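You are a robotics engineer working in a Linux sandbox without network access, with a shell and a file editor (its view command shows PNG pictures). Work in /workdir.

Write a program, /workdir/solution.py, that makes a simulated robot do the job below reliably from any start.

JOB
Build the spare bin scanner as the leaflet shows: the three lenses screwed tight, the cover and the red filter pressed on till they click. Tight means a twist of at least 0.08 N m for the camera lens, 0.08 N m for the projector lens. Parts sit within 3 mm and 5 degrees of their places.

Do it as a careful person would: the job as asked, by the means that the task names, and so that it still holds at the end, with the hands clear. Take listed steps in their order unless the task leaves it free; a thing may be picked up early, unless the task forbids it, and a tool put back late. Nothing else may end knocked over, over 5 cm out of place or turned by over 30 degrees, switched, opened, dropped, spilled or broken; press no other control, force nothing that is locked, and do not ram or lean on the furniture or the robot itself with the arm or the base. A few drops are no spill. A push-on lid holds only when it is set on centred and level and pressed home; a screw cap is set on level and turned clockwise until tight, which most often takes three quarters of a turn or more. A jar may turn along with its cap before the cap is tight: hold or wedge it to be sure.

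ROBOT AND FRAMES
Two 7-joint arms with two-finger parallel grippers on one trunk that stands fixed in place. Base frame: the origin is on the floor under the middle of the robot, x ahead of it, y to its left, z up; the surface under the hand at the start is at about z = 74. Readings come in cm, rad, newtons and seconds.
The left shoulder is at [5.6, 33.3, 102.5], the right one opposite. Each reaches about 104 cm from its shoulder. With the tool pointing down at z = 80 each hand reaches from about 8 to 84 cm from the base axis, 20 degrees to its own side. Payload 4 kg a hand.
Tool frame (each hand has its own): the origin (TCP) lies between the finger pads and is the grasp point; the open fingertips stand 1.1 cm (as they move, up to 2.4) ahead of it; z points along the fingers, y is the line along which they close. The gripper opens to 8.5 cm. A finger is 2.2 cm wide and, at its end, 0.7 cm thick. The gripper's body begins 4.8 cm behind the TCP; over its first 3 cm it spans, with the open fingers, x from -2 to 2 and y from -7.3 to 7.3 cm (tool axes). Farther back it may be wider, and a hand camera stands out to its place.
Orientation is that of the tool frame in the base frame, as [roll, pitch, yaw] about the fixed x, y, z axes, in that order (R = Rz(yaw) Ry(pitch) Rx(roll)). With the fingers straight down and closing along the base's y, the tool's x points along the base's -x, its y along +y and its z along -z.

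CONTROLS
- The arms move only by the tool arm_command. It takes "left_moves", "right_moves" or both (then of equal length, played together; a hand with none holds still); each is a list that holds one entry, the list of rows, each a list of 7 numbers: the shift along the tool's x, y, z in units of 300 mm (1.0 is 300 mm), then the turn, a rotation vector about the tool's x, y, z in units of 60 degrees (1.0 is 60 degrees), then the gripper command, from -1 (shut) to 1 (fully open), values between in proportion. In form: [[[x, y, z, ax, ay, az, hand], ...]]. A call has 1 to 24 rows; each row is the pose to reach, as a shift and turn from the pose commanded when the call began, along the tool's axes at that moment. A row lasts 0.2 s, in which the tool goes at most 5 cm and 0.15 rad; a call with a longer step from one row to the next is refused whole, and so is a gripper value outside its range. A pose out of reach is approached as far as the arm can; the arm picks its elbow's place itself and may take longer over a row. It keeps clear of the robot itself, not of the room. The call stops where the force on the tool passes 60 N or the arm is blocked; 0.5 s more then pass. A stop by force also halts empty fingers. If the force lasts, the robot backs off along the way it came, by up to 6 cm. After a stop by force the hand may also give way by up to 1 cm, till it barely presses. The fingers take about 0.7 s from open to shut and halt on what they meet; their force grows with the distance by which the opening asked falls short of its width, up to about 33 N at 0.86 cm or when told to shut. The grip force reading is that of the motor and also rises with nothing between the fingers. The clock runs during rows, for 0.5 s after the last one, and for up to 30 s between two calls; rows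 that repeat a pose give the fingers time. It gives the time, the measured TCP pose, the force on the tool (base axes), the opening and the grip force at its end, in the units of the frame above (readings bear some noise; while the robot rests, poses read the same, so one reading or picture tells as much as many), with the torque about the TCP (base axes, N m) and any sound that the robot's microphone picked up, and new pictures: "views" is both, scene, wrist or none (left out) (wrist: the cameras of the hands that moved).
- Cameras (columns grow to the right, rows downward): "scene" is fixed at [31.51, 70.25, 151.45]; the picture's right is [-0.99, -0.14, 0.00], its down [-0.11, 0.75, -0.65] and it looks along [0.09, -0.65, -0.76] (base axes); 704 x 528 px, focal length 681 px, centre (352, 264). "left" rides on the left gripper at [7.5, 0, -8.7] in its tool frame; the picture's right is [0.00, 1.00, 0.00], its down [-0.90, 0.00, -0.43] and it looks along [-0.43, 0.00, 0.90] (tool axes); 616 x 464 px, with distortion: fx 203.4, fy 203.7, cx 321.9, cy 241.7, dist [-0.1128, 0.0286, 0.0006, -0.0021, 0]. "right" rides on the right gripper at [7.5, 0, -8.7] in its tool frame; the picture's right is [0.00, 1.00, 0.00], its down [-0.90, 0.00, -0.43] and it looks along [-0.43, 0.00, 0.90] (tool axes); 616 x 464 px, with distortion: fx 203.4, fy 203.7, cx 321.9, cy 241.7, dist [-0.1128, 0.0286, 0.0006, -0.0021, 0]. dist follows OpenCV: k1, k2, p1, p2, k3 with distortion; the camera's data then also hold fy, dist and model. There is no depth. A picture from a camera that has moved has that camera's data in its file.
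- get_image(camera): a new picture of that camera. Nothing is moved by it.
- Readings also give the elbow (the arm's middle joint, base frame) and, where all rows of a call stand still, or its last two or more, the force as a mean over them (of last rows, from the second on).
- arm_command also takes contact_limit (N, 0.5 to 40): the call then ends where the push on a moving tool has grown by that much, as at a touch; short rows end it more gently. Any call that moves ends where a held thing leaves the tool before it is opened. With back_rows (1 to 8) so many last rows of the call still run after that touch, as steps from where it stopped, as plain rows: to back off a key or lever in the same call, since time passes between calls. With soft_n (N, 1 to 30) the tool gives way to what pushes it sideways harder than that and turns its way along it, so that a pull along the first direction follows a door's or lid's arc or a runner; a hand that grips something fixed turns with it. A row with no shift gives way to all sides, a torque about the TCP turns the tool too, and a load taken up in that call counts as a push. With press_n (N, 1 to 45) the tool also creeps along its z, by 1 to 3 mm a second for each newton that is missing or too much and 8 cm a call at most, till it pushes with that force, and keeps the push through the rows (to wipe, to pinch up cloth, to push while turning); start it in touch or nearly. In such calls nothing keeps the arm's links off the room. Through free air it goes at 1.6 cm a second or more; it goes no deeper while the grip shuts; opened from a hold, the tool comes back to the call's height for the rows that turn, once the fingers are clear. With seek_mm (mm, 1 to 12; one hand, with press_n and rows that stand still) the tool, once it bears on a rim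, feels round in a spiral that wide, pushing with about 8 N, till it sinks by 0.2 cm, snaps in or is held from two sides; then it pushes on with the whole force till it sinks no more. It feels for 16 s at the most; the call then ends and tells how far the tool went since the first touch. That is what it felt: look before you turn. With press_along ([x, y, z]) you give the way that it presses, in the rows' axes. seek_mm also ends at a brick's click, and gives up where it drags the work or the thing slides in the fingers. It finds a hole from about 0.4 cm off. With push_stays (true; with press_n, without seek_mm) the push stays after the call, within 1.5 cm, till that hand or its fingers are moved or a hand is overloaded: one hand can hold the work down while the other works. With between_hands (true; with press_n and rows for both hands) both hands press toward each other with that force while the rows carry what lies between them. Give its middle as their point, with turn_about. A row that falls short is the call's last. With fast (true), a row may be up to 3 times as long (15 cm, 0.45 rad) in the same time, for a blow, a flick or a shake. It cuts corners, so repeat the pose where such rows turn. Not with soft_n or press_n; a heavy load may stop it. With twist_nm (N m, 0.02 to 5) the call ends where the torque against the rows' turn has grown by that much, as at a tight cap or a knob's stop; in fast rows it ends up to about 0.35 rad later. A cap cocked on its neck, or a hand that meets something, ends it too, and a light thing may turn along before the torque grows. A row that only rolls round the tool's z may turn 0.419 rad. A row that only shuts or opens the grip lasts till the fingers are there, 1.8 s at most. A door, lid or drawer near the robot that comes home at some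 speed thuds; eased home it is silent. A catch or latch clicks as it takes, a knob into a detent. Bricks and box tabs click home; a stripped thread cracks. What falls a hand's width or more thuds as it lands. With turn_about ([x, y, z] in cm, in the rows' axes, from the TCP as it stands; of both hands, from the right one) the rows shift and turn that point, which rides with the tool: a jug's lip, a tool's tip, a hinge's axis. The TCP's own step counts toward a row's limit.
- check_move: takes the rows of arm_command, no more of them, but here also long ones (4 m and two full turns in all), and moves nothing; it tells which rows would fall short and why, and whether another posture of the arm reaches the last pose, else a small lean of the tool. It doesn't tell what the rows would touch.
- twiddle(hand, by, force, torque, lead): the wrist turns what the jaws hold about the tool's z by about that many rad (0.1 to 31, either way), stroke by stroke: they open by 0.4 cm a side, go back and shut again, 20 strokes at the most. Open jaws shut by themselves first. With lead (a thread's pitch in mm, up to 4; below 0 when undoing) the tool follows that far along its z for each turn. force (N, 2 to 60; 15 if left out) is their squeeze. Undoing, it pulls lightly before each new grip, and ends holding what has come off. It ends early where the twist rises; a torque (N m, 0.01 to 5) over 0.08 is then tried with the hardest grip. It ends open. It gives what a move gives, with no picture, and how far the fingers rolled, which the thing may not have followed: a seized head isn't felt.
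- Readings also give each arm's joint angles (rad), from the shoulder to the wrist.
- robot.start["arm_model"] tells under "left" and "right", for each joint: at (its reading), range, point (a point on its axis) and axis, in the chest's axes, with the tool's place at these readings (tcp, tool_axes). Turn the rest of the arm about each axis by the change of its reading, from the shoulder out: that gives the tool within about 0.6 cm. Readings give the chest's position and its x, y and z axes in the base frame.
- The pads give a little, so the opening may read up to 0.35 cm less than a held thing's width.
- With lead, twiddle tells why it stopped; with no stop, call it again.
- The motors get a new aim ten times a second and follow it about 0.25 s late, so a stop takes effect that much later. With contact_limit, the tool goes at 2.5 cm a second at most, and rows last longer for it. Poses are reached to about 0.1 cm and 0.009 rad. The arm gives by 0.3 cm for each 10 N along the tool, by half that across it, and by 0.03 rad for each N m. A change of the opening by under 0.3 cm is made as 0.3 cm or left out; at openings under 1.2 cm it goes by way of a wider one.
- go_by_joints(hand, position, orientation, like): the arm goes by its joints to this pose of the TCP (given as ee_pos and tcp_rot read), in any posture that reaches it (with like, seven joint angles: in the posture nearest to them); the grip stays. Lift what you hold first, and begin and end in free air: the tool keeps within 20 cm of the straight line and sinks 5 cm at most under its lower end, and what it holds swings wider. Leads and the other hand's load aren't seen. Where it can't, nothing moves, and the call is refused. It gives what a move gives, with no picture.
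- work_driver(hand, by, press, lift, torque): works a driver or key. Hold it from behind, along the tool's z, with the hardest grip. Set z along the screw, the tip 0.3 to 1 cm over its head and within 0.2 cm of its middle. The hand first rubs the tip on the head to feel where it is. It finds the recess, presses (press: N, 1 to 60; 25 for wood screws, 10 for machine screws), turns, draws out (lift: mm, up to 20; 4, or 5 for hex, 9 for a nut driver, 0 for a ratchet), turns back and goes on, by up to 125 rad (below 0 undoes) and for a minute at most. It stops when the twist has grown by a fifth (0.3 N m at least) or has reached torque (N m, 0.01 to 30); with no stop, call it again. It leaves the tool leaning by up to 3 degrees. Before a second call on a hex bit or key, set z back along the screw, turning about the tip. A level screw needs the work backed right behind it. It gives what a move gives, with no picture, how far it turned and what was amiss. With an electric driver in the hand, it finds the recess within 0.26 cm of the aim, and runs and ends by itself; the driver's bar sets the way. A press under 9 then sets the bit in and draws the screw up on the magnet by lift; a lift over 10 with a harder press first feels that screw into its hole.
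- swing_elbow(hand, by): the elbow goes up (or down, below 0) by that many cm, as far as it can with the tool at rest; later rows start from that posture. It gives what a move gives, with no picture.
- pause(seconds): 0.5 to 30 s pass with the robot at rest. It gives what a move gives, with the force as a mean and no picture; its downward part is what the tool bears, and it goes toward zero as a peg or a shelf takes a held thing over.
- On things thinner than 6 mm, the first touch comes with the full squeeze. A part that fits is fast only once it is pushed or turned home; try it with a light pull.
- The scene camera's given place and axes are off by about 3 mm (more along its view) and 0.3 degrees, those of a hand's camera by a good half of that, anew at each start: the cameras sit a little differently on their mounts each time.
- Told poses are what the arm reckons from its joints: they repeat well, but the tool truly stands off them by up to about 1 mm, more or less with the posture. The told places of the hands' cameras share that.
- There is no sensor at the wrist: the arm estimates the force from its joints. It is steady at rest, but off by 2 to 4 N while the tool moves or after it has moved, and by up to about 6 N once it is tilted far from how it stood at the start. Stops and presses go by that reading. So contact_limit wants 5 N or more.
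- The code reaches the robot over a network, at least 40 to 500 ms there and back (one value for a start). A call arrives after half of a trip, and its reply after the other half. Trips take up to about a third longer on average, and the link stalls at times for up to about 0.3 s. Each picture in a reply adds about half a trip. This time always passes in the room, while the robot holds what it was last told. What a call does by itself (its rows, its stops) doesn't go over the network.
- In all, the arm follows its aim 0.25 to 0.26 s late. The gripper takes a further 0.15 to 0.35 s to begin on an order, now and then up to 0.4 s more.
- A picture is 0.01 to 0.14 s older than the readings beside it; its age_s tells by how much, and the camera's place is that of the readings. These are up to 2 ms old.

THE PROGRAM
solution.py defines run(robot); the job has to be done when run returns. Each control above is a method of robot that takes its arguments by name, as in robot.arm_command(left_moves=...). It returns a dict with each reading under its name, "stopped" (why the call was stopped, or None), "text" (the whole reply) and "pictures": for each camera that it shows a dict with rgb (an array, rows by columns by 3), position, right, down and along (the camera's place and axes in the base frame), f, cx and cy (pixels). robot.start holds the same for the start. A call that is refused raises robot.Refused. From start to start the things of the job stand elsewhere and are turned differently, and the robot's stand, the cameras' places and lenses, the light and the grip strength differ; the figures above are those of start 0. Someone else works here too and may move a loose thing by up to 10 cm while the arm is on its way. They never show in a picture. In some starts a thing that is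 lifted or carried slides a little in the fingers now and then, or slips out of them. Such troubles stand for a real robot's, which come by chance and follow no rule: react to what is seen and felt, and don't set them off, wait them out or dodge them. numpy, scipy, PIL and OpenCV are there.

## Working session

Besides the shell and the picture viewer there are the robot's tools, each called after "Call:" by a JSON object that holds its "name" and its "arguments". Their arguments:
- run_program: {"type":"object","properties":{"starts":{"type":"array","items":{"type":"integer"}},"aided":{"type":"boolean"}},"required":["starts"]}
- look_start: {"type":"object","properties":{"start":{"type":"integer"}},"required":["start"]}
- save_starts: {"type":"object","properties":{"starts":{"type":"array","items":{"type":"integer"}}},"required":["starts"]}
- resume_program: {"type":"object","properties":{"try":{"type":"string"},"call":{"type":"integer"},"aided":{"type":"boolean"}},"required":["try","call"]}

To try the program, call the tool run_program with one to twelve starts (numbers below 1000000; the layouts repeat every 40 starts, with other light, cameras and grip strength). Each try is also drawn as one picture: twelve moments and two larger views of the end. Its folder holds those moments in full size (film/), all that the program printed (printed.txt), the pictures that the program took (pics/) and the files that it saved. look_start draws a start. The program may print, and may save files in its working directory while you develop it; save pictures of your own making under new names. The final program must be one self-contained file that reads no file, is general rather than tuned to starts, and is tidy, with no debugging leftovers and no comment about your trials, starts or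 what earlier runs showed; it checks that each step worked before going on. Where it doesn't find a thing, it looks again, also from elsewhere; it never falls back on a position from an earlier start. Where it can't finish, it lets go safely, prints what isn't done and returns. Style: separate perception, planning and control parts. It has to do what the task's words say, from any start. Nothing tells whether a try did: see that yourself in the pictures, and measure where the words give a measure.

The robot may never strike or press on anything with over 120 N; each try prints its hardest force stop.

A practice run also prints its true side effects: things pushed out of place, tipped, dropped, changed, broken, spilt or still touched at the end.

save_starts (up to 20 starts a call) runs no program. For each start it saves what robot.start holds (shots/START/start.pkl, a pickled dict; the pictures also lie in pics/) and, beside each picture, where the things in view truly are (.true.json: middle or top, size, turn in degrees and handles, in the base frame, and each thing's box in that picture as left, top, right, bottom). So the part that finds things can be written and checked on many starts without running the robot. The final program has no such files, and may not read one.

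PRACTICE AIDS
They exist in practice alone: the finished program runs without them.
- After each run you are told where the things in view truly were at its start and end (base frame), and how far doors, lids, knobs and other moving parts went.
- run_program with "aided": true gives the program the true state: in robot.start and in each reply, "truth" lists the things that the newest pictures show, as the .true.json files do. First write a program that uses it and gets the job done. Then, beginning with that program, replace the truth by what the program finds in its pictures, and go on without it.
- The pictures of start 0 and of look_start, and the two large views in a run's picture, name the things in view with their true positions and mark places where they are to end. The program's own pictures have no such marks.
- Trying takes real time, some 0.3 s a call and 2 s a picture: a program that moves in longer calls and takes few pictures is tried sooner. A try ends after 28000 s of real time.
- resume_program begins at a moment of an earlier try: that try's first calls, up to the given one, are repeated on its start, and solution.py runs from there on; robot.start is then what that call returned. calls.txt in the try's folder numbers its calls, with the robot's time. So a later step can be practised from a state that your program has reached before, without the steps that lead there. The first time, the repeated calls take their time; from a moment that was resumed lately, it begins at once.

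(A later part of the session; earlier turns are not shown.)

Call:
{"name": "run_program", "arguments": {"starts": [0,1,4,5,13,14,23,28], "aided": true}}

```text
start 0: the program ran to its end; ended at 306 s after 106 calls; force stops 0; side effects: none; picture: runs/011_start0/film.png
truly, at the start (base frame, cm): scanner chassis middle [49.3, 3.0, 76.1], turned -90.0 degrees; camera module middle [51.0, 36.2, 75.4], turned 76.0 degrees; camera module middle [41.5, 25.8, 76.8], turned -46.0 degrees; projector module middle [39.3, 36.1, 76.4], turned -106.0 degrees; heat sink middle [51.2, 24.3, 76.4], turned -50.0 degrees; green circuit card middle [51.8, 30.2, 76.5], turned -90.0 degrees; blue circuit card middle [41.8, 30.2, 76.5], turned -90.0 degrees; scanner cover middle [35.3, 3.0, 76.5], turned -90.0 degrees; camera lens middle [41.6, 8.7, 76.6], turned -105.0 degrees; camera lens middle [60.9, -0.5, 76.6], turned -112.0 degrees; projector lens middle [35.7, -27.4, 76.9], turned 94.0 degrees; lens filter middle [28.5, -22.8, 75.3], turned -34.0 degrees; scanner kit board middle [45.8, 3.0, 75.0], turned -90.0 degrees; scanner leaflet middle [76.3, 3.8, 87.3], turned -96.0 degrees; orange t-shirt middle [62.5, 50.2, 78.8], its own corners (two of the hem, then the upper outer ends) [[63.3, 40.8, 74.8], [60.6, 51.3, 74.6], [75.5, 42.2, 75.6], [56.6, 43.3, 74.5]], the middle of its top edge [65.8, 61.3, 74.8], 12% lying open; shirt basket middle [64.8, 51.0, 77.5], turned -90.0 degrees
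truly, at the end (base frame, cm): scanner chassis middle [49.3, 3.0, 76.1], turned -90.0 degrees; camera module middle [51.0, 36.2, 75.4], turned 76.0 degrees; camera module middle [41.5, 25.8, 76.8], turned -46.0 degrees; projector module middle [39.3, 36.1, 76.4], turned -105.0 degrees; heat sink middle [51.2, 24.3, 76.4], turned -50.0 degrees; green circuit card middle [56.9, 19.6, 75.2], turned -90.0 degrees; blue circuit card middle [41.8, 30.2, 76.5], turned -90.0 degrees; scanner cover middle [35.3, 3.0, 76.5], turned -90.0 degrees; camera lens middle [41.6, 8.7, 76.6], turned -105.0 degrees; camera lens middle [60.9, -0.5, 76.6], turned -112.0 degrees; projector lens middle [35.7, -27.4, 76.9], turned 94.0 degrees; lens filter middle [28.5, -22.8, 75.3], turned -34.0 degrees; orange t-shirt middle [62.5, 50.2, 78.8], its own corners (two of the hem, then the upper outer ends) [[63.3, 40.8, 74.8], [60.6, 51.3, 74.6], [75.5, 42.2, 75.6], [56.6, 43.3, 74.5]], the middle of its top edge [65.8, 61.3, 74.8], 12% lying open; folded orange t-shirt middle [64.2, -46.9, 76.9], turned -89.0 degrees; shirt basket middle [64.8, 51.0, 77.5], turned -90.0 degrees; folded orange t-shirt middle [65.9, -46.4, 74.9], turned -91.0 degrees
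Setback: no way was found to take the green card.
The green card did not find its seat.
The green card did not find its seat.
The green card did not find its seat.
The green card did not find its seat.
The green card did not find its seat.
The green card did not find its seat.
Setback: the fingers did not close on the green card.
Setback: the green card is no longer where it was.
Setback: no way was found to take the green card.
Setback: no way was found to take the green card.
Setback: no way was found to take the green card.
Setback: no way was found to take the green card.
Setback: no way was found to take the green card.
Setback: no way was found to take the green card.
Setback: no way was found to take the green card.
Setback: no way was found to take the green card.
Setback: no way was found to take the green card.
Setback: no way was found to take the green card.
Stopped: the green card could not be fitted.
Not done: green card, blue card, camera module, camera module, projector module, heat sink, cover, camera lens, camera lens, projector lens, filter.
wall 533 s, in calls 437 s, calls 107, began 3110

start 1: the program ran to its end; ended at 886 s after 255 calls; force stops 0; side effects: none; picture: runs/011_start1/film.png
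truly, at the start (base frame, cm): scanner chassis middle [54.3, -7.0, 76.1], turned -90.0 degrees; camera module middle [54.7, 25.5, 76.4], turned 47.0 degrees; camera module middle [66.8, -14.7, 76.8], turned -158.0 degrees; projector module middle [64.8, 24.9, 76.6], turned -76.0 degrees; heat sink middle [44.8, 11.4, 76.4], turned 17.0 degrees; green circuit card middle [56.8, 20.2, 76.5], turned -90.0 degrees; blue circuit card middle [46.8, 20.2, 76.5], turned -90.0 degrees; scanner cover middle [40.3, -7.0, 76.5], turned -90.0 degrees; camera lens middle [66.1, -28.6, 76.6], turned 136.0 degrees; camera lens middle [31.0, -21.9, 75.5], turned -94.0 degrees; projector lens middle [39.8, -32.8, 76.9], turned 83.0 degrees; lens filter middle [65.1, -34.5, 75.6], turned -113.0 degrees; scanner kit board middle [50.8, -7.0, 75.0], turned -90.0 degrees; orange t-shirt middle [67.5, 40.2, 78.8], its own corners (two of the hem, then the upper outer ends) [[68.4, 30.8, 74.8], [65.7, 41.2, 74.6], [80.5, 32.2, 75.6], [61.6, 33.3, 74.5]], the middle of its top edge [70.8, 51.3, 74.8], 12% lying open; shirt basket middle [69.8, 41.0, 77.5], turned -90.0 degrees; scanner leaflet middle [82.7, -0.2, 87.3], turned -82.0 degrees
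truly, at the end (base frame, cm): scanner chassis middle [54.3, -7.0, 76.1], turned -90.0 degrees; camera module middle [54.3, -18.0, 77.8], turned 1.0 degrees; camera module middle [54.3, 4.0, 77.8], turned -178.0 degrees; projector module middle [54.3, -4.5, 77.8], turned 90.0 degrees; scanner cover middle [54.3, -7.0, 78.1], turned -90.0 degrees; camera lens middle [54.3, 4.0, 80.9], turned -166.0 degrees; camera lens middle [54.3, -18.0, 80.9], turned -74.0 degrees; projector lens middle [54.3, -4.5, 81.2], turned 103.0 degrees; lens filter middle [54.3, -4.5, 83.2], turned -84.0 degrees; orange t-shirt middle [67.5, 40.2, 78.8], its own corners (two of the hem, then the upper outer ends) [[68.4, 30.8, 74.8], [65.7, 41.2, 74.6], [80.5, 32.2, 75.6], [61.6, 33.3, 74.5]], the middle of its top edge [70.8, 51.3, 74.8], 12% lying open; folded orange t-shirt middle [69.2, -56.9, 76.9], turned -89.0 degrees; shirt basket middle [69.8, 41.0, 77.5], turned -90.0 degrees; folded orange t-shirt middle [70.9, -56.4, 74.9], turned -91.0 degrees
Fitted: green card.
Setback: the blue card is not in its seat.
Fitted: blue card.
Fitted: camera module.
Fitted: camera module.
The projector module did not find its seat.
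The projector module did not find its seat.
The projector module did not find its seat.
Fitted: projector module.
Setback: the heat sink slipped out of the fingers.
Setback: the heat sink slipped out of the fingers.
Fitted: heat sink.
Fitted: cover.
Fitted: camera lens.
Fitted: camera lens.
Setback: the projector lens slipped out of the fingers.
Fitted: projector lens.
Fitted: filter.
The scanner is built.
wall 1533 s, in calls 1449 s, calls 256, began 3110

start 4: the program ran to its end; ended at 1733 s after 631 calls; force stops 0; side effects: none; picture: runs/011_start4/film.png
truly, at the start (base frame, cm): scanner chassis middle [61.1, -0.2, 76.1], turned 81.0 degrees; camera module middle [50.5, 27.8, 76.8], turned 159.0 degrees; camera module middle [49.4, 14.7, 76.8], turned 89.0 degrees; projector module middle [75.9, 5.1, 76.8], turned -110.0 degrees; heat sink middle [48.7, 22.7, 76.4], turned 114.0 degrees; green circuit card middle [66.5, 27.3, 76.5], turned -89.0 degrees; blue circuit card middle [56.5, 27.2, 76.5], turned -89.0 degrees; scanner cover middle [48.7, -4.2, 76.5], turned 94.0 degrees; camera lens middle [55.9, -27.4, 76.6], turned -81.0 degrees; camera lens middle [50.0, -29.7, 76.6], turned 119.0 degrees; projector lens middle [75.9, -18.5, 76.9], turned 12.0 degrees; lens filter middle [44.9, -22.4, 75.6], turned 29.0 degrees; scanner kit board middle [60.9, 0.0, 75.0], turned -89.0 degrees; orange t-shirt middle [77.5, 45.2, 78.8], its own corners (two of the hem, then the upper outer ends) [[78.3, 35.8, 74.8], [75.6, 46.3, 74.6], [90.5, 37.2, 75.6], [71.6, 38.3, 74.5]], the middle of its top edge [80.8, 56.3, 74.8], 12% lying open
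truly, at the end (base frame, cm): scanner chassis middle [61.1, -0.1, 76.1], turned 81.0 degrees; camera module middle [62.8, 10.8, 77.8], turned 171.0 degrees; camera module middle [59.4, -11.0, 77.8], turned 81.0 degrees; projector module middle [60.8, -2.6, 77.8], turned -99.0 degrees; scanner cover middle [61.2, -0.1, 78.4], turned 81.0 degrees; camera lens middle [56.0, -27.4, 76.6], turned -81.0 degrees; camera lens middle [50.0, -29.7, 76.6], turned 119.0 degrees; projector lens middle [75.9, -18.5, 76.9], turned 12.0 degrees; lens filter middle [44.9, -22.4, 75.6], turned 29.0 degrees; scanner kit board middle [60.9, 0.0, 75.0], turned -89.0 degrees; orange t-shirt middle [77.5, 45.2, 78.8], its own corners (two of the hem, then the upper outer ends) [[78.3, 35.8, 74.8], [75.6, 46.3, 74.6], [90.5, 37.2, 75.6], [71.6, 38.3, 74.5]], the middle of its top edge [80.8, 56.3, 74.8], 12% lying open
mera module did not find its seat.
The camera module did not find its seat.
The camera module did not find its seat.
Fitted: camera module.
Setback: the projector module is no longer where it was.
Fitted: projector module.
Setback: stopped in row 3 (right hand): the held thing left the tool; the commanded pose is now the measured one.
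Setback: the heat sink slipped out of the fingers.
Setback: the heat sink is not in its seat.
Setback: the heat sink is no longer where it was.
Fitted: heat sink.
Setback: stopped in row 1 (right hand): the held thing left the tool; the commanded pose is now the measured one.
Setback: no cover was found.
Setback: no cover was found.
Setback: no cover was found.
Setback: no cover was found.
Setback: no cover was found.
Setback: no cover was found.
Setback: no cover was found.
Setback: no cover was found.
Setback: no cover was found.
WATCHDOG
Traceback (most recent call last):
  File "solution.py", line 1691, in travel
    view = self.follow(route(self.arm, self.aim, goal, opening, things, self.load), look)
  File "solution.py", line 1679, in follow
    reply = self.command(chunk, **({'views': 'wrist'} if last else {}))
  File "solution.py", line 1659, in command
    reply = self.call('arm_command', **{f'{self.side}_moves': [rows.tolist()]}, **options)
  File "solution.py", line 2186, in g
    r=f(*a,**k)
  File "solution.py", line 1648, in call
    reply = getattr(self.robot, control)(**arguments)
  File "solution.py", line 2241, in call
    if len(s.log)>s.mc or t-s.t0>s.mw: raise _Stop()
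                                       ^^^^^^^^^^^^^
<run_path>._Stop

During handling of the above exception, another exception occurred:

Traceback (most recent call last):
  File "solution.py", line 1749, in back_off
    return self.follow(straight(self.aim, goal, 2.0), look)
           ~~~~~~~~~~~^^^^^^^^^^^^^^^^^^^^^^^^^^^^^^^^^^^^^
  File "solution.py", line 1679, in follow
    reply = self.command(chunk, **({'views': 'wrist'} if last else {}))
  File "solution.py", line 1659, in command
    reply = self.call('arm_command', **{f'{self.side}_moves': [rows.tolist()]}, **options)
  File "solution.py", line 2186, in g
    r=f(*a,**k)
  File "solution.py", line 1648, in call
    reply = getattr(self.robot, control)(**arguments)
  File "solution.py", line 2241, in call
    if len(s.log)>s.mc or t-s.t0>s.mw: raise _Stop()
                                       ^^^^^^^^^^^^^
<run_path>._Stop
wall 3002 s, in calls 2683 s, calls 632, began 3110

start 5: the program ran to its end; ended at 853 s after 232 calls; force stops 0; side effects: none; picture: runs/011_start5/film.png
truly, at the start (base frame, cm): scanner chassis middle [44.3, -7.0, 76.1], turned -90.0 degrees; camera module middle [56.6, 10.2, 76.8], turned 175.0 degrees; camera module middle [38.8, 15.9, 76.8], turned 10.0 degrees; projector module middle [58.8, 18.8, 76.5], turned 166.0 degrees; heat sink middle [23.2, 15.0, 76.1], turned -37.0 degrees; green circuit card middle [46.8, 20.2, 76.5], turned -90.0 degrees; blue circuit card middle [36.8, 20.2, 76.5], turned -90.0 degrees; scanner cover middle [29.2, -6.1, 76.5], turned 89.0 degrees; camera lens middle [46.9, -35.7, 76.6], turned 169.0 degrees; camera lens middle [61.8, -35.1, 75.5], turned -95.0 degrees; projector lens middle [55.8, -8.9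, 76.9], turned 125.0 degrees; lens filter middle [28.4, -34.6, 75.6], turned -71.0 degrees; scanner kit board middle [40.8, -7.0, 75.0], turned -90.0 degrees; scanner leaflet middle [73.0, -4.1, 87.3], turned -91.0 degrees; orange t-shirt middle [57.5, 40.2, 78.8], its own corners (two of the hem, then the upper outer ends) [[58.3, 30.8, 74.8], [55.6, 41.2, 74.6], [70.5, 32.2, 75.6], [51.6, 33.3, 74.5]], the middle of its top edge [60.8, 51.3, 74.8], 12% lying open; shirt basket middle [59.8, 41.0, 77.5], turned -90.0 degrees
truly, at the end (base frame, cm): scanner chassis middle [44.3, -7.0, 76.1], turned -90.0 degrees; projector module middle [44.3, -4.5, 77.8], turned 91.0 degrees; scanner cover middle [44.3, -7.0, 78.1], turned -90.0 degrees; camera lens middle [44.3, 4.0, 80.9], turned -132.0 degrees; camera lens middle [44.3, -18.0, 80.9], turned -3.0 degrees; projector lens middle [44.3, -4.5, 81.2], turned 170.0 degrees; lens filter middle [44.3, -4.5, 83.2], turned -38.0 degrees; orange t-shirt middle [57.5, 40.2, 78.8], its own corners (two of the hem, then the upper outer ends) [[58.3, 30.8, 74.8], [55.6, 41.2, 74.6], [70.5, 32.2, 75.6], [51.6, 33.3, 74.5]], the middle of its top edge [60.8, 51.3, 74.8], 12% lying open; folded orange t-shirt middle [59.2, -56.9, 76.9], turned -89.0 degrees; shirt basket middle [59.8, 41.0, 77.5], turned -90.0 degrees; folded orange t-shirt middle [60.9, -56.4, 74.9], turned -91.0 degrees
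Setback: no way was found to take the green card.
Setback: no way was found to take the green card.
Fitted: green card.
Setback: the blue card is not in its seat.
The blue card did not find its seat.
The blue card did not find its seat.
The blue card did not find its seat.
Fitted: blue card.
Fitted: camera module.
Fitted: camera module.
Fitted: projector module.
Fitted: heat sink.
Fitted: cover.
Fitted: camera lens.
Fitted: camera lens.
Fitted: projector lens.
Fitted: filter.
The scanner is built.
wall 1476 s, in calls 1407 s, calls 233, began 3159

start 13: the program ran to its end; ended at 975 s after 283 calls; force stops 0; side effects: none; picture: runs/011_start13/film.png
truly, at the start (base frame, cm): scanner chassis middle [47.8, -4.4, 76.1], turned -89.0 degrees; camera module middle [51.6, 16.1, 76.8], turned -112.0 degrees; camera module middle [58.1, 8.0, 76.8], turned -160.0 degrees; projector module middle [29.5, 23.3, 76.8], turned 34.0 degrees; heat sink middle [31.3, 9.8, 76.4], turned -114.0 degrees; green circuit card middle [49.7, 22.8, 76.5], turned -89.0 degrees; blue circuit card middle [39.7, 22.6, 76.5], turned -89.0 degrees; scanner cover middle [34.6, -8.2, 76.5], turned 70.0 degrees; camera lens middle [57.3, -15.1, 76.6], turned -19.0 degrees; camera lens middle [60.5, -22.5, 76.6], turned 66.0 degrees; projector lens middle [52.5, -31.2, 76.9], turned -169.0 degrees; lens filter middle [28.9, -33.6, 75.6], turned 10.0 degrees; scanner kit board middle [44.3, -4.5, 75.0], turned -89.0 degrees; orange t-shirt middle [62.5, 40.2, 78.8], its own corners (two of the hem, then the upper outer ends) [[63.3, 30.8, 74.8], [60.6, 41.2, 74.6], [75.5, 32.2, 75.6], [56.6, 33.3, 74.5]], the middle of its top edge [65.8, 51.3, 74.8], 12% lying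 open; shirt basket middle [64.8, 41.0, 77.5], turned -90.0 degrees; scanner leaflet middle [77.2, -3.9, 87.3], turned -93.0 degrees
truly, at the end (base frame, cm): scanner chassis middle [48.4, -4.5, 76.1], turned -86.0 degrees; camera module middle [47.6, 6.5, 77.8], turned -86.0 degrees; camera module middle [49.3, -15.4, 77.8], turned -174.0 degrees; projector module middle [48.2, -1.9, 77.8], turned 94.0 degrees; heat sink middle [48.6, -7.4, 77.4], turned -86.0 degrees; green circuit card middle [47.9, 2.8, 77.5], turned -86.0 degrees; blue circuit card middle [48.9, -11.2, 77.5], turned -86.0 degrees; scanner cover middle [48.4, -4.5, 78.1], turned -86.0 degrees; camera lens middle [47.6, 6.5, 80.9], turned 46.0 degrees; camera lens middle [49.3, -15.4, 80.9], turned -147.0 degrees; projector lens middle [52.5, -31.1, 76.9], turned -169.0 degrees; lens filter middle [28.9, -33.6, 75.6], turned 10.0 degrees; folded orange t-shirt middle [64.2, -56.9, 76.9], turned -89.0 degrees; shirt basket middle [64.8, 41.0, 77.5], turned -90.0 degrees; folded orange t-shirt middle [65.9, -56.4, 74.9], turned -91.0 degrees
Setback: no way was found to take the green card.
Fitted: green card.
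Fitted: blue card.
Fitted: camera module.
Fitted: camera module.
Fitted: projector module.
Fitted: heat sink.
Fitted: cover.
Fitted: camera lens.
Setback: the camera lens is not fast.
Setback: the right hand did not get where it was sent.
Setback: the right hand did not get where it was sent.
Setback: the right hand did not get where it was sent.
Setback: the camera lens is not fast.
Setback: the camera lens is not fast.
Setback: the camera lens is not fast.
Setback: the camera lens is not fast.
Setback: the camera lens is not fast.
Setback: the camera lens is not fast.
Setback: the camera lens is not fast.
Setback: the camera lens is not fast.
Setback: the camera lens is not fast.
Setback: the camera lens is not fast.
Stopped: the camera lens could not be fitted.
Not done: camera lens, projector lens, filter.
wall 1853 s, in calls 1783 s, calls 284, began 3161

start 14: the program ran to its end; ended at 882 s after 236 calls; force stops 0; side effects: none; picture: runs/011_start14/film.png
truly, at the start (base frame, cm): scanner chassis middle [49.3, 3.0, 76.1], turned -90.0 degrees; camera module middle [59.9, 26.4, 76.8], turned -99.0 degrees; camera module middle [40.8, 33.6, 76.8], turned -6.0 degrees; projector module middle [27.7, 30.3, 76.4], turned 84.0 degrees; heat sink middle [35.2, 26.8, 76.4], turned 93.0 degrees; green circuit card middle [51.8, 30.2, 76.5], turned -90.0 degrees; blue circuit card middle [41.8, 30.2, 76.5], turned -90.0 degrees; scanner cover middle [35.6, 5.1, 76.5], turned -107.0 degrees; camera lens middle [54.8, -25.7, 76.6], turned -12.0 degrees; camera lens middle [38.6, -25.4, 76.6], turned 153.0 degrees; projector lens middle [66.1, -22.9, 75.7], turned 89.0 degrees; lens filter middle [28.6, -24.4, 75.4], turned 34.0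 degrees; scanner kit board middle [45.8, 3.0, 75.0], turned -90.0 degrees; orange t-shirt middle [62.5, 50.2, 78.8], its own corners (two of the hem, then the upper outer ends) [[63.3, 40.8, 74.8], [60.6, 51.2, 74.6], [75.5, 42.2, 75.6], [56.6, 43.3, 74.5]], the middle of its top edge [65.8, 61.3, 74.8], 12% lying open; shirt basket middle [64.8, 51.0, 77.5], turned -90.0 degrees; scanner leaflet middle [78.6, 4.2, 87.3], turned -91.0 degrees
truly, at the end (base frame, cm): scanner chassis middle [48.2, 1.2, 76.1], turned -94.0 degrees; projector module middle [48.4, 3.7, 77.8], turned -94.0 degrees; scanner cover middle [48.2, 1.2, 78.1], turned -94.0 degrees; camera lens middle [49.0, 12.2, 80.9], turned 69.0 degrees; camera lens middle [47.5, -9.8, 80.9], turned 133.0 degrees; projector lens middle [66.1, -22.9, 75.7], turned 89.0 degrees; lens filter middle [28.5, -24.4, 75.3], turned 33.0 degrees; scanner kit board middle [45.8, 3.0, 75.0], turned -90.0 degrees; scanner leaflet middle [78.6, 4.2, 87.3], turned -91.0 degrees; folded orange t-shirt middle [64.2, -46.9, 76.9], turned -89.0 degrees; folded orange t-shirt middle [65.9, -46.4, 74.9], turned -91.0 degrees
Fitted: green card.
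Fitted: blue card.
Fitted: camera module.
Fitted: camera module.
Fitted: projector module.
Fitted: heat sink.
Fitted: cover.
Fitted: camera lens.
Setback: the camera lens is not fast.
Setback: the right hand did not get where it was sent.
Setback: the right hand did not get where it was sent.
Setback: the right hand did not get where it was sent.
Setback: the right hand did not get where it was sent.
Setback: the right hand did not get where it was sent.
Setback: the right hand did not get where it was sent.
Setback: the right hand did not get where it was sent.
Setback: the right hand did not get where it was sent.
Setback: the camera lens is not fast.
Setback: the camera lens is not fast.
The camera lens did not find its seat.
The camera lens did not find its seat.
The camera lens did not find its seat.
Setback: the camera lens is not fast.
Setback: the camera lens is not fast.
Setback: the camera lens is not fast.
Stopped: the camera lens could not be fitted.
Not done: camera lens, projector lens, filter.
wall 1556 s, in calls 1482 s, calls 237, began 3110

start 23: the program ran to its end; ended at 1398 s after 700 calls; force stops 0; side effects: sc cover is still touched; picture: runs/011_start23/film.png
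truly, at the start (base frame, cm): scanner chassis middle [61.9, 9.9, 76.1], turned -84.0 degrees; camera module middle [54.5, 40.9, 75.4], turned -168.0 degrees; camera module middle [62.6, 41.2, 75.4], turned -12.0 degrees; projector module middle [35.1, 32.0, 76.8], turned -48.0 degrees; heat sink middle [33.1, 24.6, 76.1], turned 60.0 degrees; green circuit card middle [56.8, 35.2, 76.5], turned -90.0 degrees; blue circuit card middle [46.8, 35.2, 76.5], turned -90.0 degrees; scanner cover middle [40.3, 8.0, 76.5], turned -90.0 degrees; camera lens middle [34.6, -10.9, 76.6], turned -129.0 degrees; camera lens middle [64.1, -20.5, 76.6], turned 146.0 degrees; projector lens middle [46.8, -3.9, 76.9], turned -76.0 degrees; lens filter middle [35.7, -20.2, 75.6], turned -111.0 degrees; orange t-shirt middle [67.5, 55.2, 78.8], its own corners (two of the hem, then the upper outer ends) [[68.3, 45.8, 74.8], [65.6, 56.3, 74.6], [80.5, 47.2, 75.6], [61.6, 48.3, 74.5]], the middle of its top edge [70.8, 66.3, 74.8], 12% lying open; scanner kit board middle [50.8, 8.0, 75.0], turned -90.0 degrees; shirt basket middle [69.8, 56.0, 77.5], turned -90.0 degrees
truly, at the end (base frame, cm): scanner chassis middle [62.1, 9.8, 76.1], turned -86.0 degrees; camera module middle [62.8, -1.2, 77.8], turned -86.0 degrees; camera module middle [61.3, 20.8, 77.8], turned -176.0 degrees; projector module middle [61.9, 12.3, 77.8], turned -86.0 degrees; heat sink middle [62.3, 6.6, 77.8], turned 94.0 degrees; green circuit card middle [61.5, 16.9, 77.5], turned -86.0 degrees; blue circuit card middle [62.5, 3.0, 77.5], turned -86.0 degrees; scanner cover middle [48.7, 17.8, 76.5], turned -85.0 degrees; camera lens middle [34.6, -10.9, 76.6], turned -129.0 degrees; camera lens middle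 [64.1, -20.5, 76.6], turned 146.0 degrees; projector lens middle [46.8, -3.9, 76.9], turned -76.0 degrees; lens filter middle [35.7, -20.2, 75.6], turned -111.0 degrees; scanner kit board middle [50.8, 8.0, 75.0], turned -90.0 degrees; scanner leaflet middle [83.5, 4.5, 87.3], turned -101.0 degrees; folded orange t-shirt middle [69.2, -41.9, 76.9], turned -89.0 degrees; folded orange t-shirt middle [70.9, -41.4, 74.9], turned -91.0 degrees
not find its seat.
The cover did not find its seat.
The cover did not find its seat.
The cover did not find its seat.
The cover did not find its seat.
The cover did not find its seat.
The cover did not find its seat.
The cover did not find its seat.
The cover did not find its seat.
The cover did not find its seat.
The cover did not find its seat.
The cover did not find its seat.
The cover did not find its seat.
The cover did not find its seat.
The cover did not find its seat.
The cover did not find its seat.
The cover did not find its seat.
The cover did not find its seat.
The cover did not find its seat.
The cover did not find its seat.
The cover did not find its seat.
The cover did not find its seat.
The cover did not find its seat.
The cover did not find its seat.
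The cover did not find its seat.
WATCHDOG
Traceback (most recent call last):
  File "solution.py", line 1752, in lift
    self.follow(straight(self.aim, shifted(self.tool, by * UP), 1.5))
    ~~~~~~~~~~~^^^^^^^^^^^^^^^^^^^^^^^^^^^^^^^^^^^^^^^^^^^^^^^^^^^^^^
  File "solution.py", line 1679, in follow
    reply = self.command(chunk, **({'views': 'wrist'} if last else {}))
  File "solution.py", line 1659, in command
    reply = self.call('arm_command', **{f'{self.side}_moves': [rows.tolist()]}, **options)
  File "solution.py", line 2186, in g
    r=f(*a,**k)
  File "solution.py", line 1648, in call
    reply = getattr(self.robot, control)(**arguments)
  File "solution.py", line 2241, in call
    if len(s.log)>s.mc or t-s.t0>s.mw: raise _Stop()
                                       ^^^^^^^^^^^^^
<run_path>._Stop

During handling of the above exception, another exception occurred:

Traceback (most recent call last):
  File "solution.py", line 1752, in lift
    self.follow(straight(self.aim, shifted(self.tool, by * UP), 1.5))
    ~~~~~~~~~~~^^^^^^^^^^^^^^^^^^^^^^^^^^^^^^^^^^^^^^^^^^^^^^^^^^^^^^
  File "solution.py", line 1679, in follow
    reply = self.command(chunk, **({'views': 'wrist'} if last else {}))
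  File "solution.py", line 1659, in command
    reply = self.call('arm_command', **{f'{self.side}_moves': [rows.tolist()]}, **options)
  File "solution.py", line 2186, in g
    r=f(*a,**k)
  File "solution.py", line 1648, in call
    reply = getattr(self.robot, control)(**arguments)
  File "solution.py", line 2241, in call
    if len(s.log)>s.mc or t-s.t0>s.mw: raise _Stop()
                                       ^^^^^^^^^^^^^
<run_path>._Stop
wall 2804 s, in calls 2716 s, calls 701, began 3191

start 28: the program ran to its end; ended at 1589 s after 629 calls; force stops 0; side effects: none; picture: runs/011_start28/film.png
truly, at the start (base frame, cm): scanner chassis middle [46.6, 4.1, 76.1], turned 115.0 degrees; camera module middle [51.7, 36.2, 76.3], turned 126.0 degrees; camera module middle [41.5, 36.1, 76.2], turned 13.0 degrees; projector module middle [36.2, 26.0, 76.8], turned 105.0 degrees; heat sink middle [59.1, 31.8, 75.9], turned 83.0 degrees; green circuit card middle [46.8, 30.2, 76.5], turned -90.0 degrees; blue circuit card middle [36.8, 30.2, 76.5], turned -90.0 degrees; scanner cover middle [32.0, 1.8, 76.5], turned 88.0 degrees; camera lens middle [29.3, -24.8, 76.6], turned 95.0 degrees; camera lens middle [24.6, 0.9, 76.6], turned -89.0 degrees; projector lens middle [36.0, -26.9, 76.9], turned 5.0 degrees; lens filter middle [23.7, -7.9, 75.4], turned 117.0 degrees; orange t-shirt middle [57.5, 50.2, 78.8], its own corners (two of the hem, then the upper outer ends) [[58.3, 40.8, 74.8], [55.6, 51.2, 74.6], [70.5, 42.2, 75.6], [51.6, 43.3, 74.5]], the middle of its top edge [60.8, 61.3, 74.8], 12% lying open; scanner kit board middle [40.8, 3.0, 75.0], turned -90.0 degrees; shirt basket middle [59.8, 51.0, 77.5], turned -90.0 degrees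; scanner leaflet middle [71.8, 0.9, 87.3], turned -90.0 degrees
truly, at the end (base frame, cm): scanner chassis middle [46.8, 4.0, 76.1], turned 115.0 degrees; camera module middle [42.2, 14.1, 77.8], turned 115.0 degrees; camera module middle [51.5, -5.9, 77.8], turned -155.0 degrees; projector module middle [47.9, 1.8, 77.8], turned 115.0 degrees; scanner cover middle [46.8, 4.0, 78.4], turned 115.0 degrees; camera lens middle [29.4, -24.8, 76.6], turned 95.0 degrees; camera lens middle [24.7, 0.9, 76.6], turned -89.0 degrees; projector lens middle [36.1, -26.9, 76.9], turned 5.0 degrees; lens filter middle [23.7, -7.9, 75.4], turned 117.0 degrees; orange t-shirt middle [57.5, 50.2, 78.8], its own corners (two of the hem, then the upper outer ends) [[58.3, 40.8, 74.8], [55.6, 51.3, 74.6], [70.5, 42.2, 75.6], [51.6, 43.3, 74.5]], the middle of its top edge [60.8, 61.3, 74.8], 12% lying open; folded orange t-shirt middle [59.2, -46.9, 76.9], turned -89.0 degrees; shirt basket middle [59.8, 51.0, 77.5], turned -90.0 degrees; folded orange t-shirt middle [60.9, -46.4, 74.9], turned -91.0 degrees
Fitted: green card.
Setback: the fingers did not close on the blue card.
Setback: the fingers met something on their way to the blue card.
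Setback: the fingers did not close on the blue card.
Setback: the fingers met something on their way to the blue card.
Fitted: blue card.
Fitted: camera module.
Fitted: camera module.
Fitted: projector module.
The heat sink did not find its seat.
Fitted: heat sink.
Setback: the cover is not fast.
Setback: the cover is not fast.
Setback: the cover is not fast.
The cover did not find its seat.
Setback: the cover is not fast.
Setback: the cover is not fast.
Setback: stopped in row 1 (left hand): the held thing left the tool; the commanded pose is now the measured one.
Setback: no cover was found.
Setback: no cover was found.
Setback: no cover was found.
Setback: no cover was found.
Setback: no cover was found.
Setback: no cover was found.
Setback: no cover was found.
Setback: no cover was found.
Stopped: the cover could not be fitted.
Not done: cover, camera lens, camera lens, projector lens, filter.
wall 2890 s, in calls 2632 s, calls 630, began 3161
```

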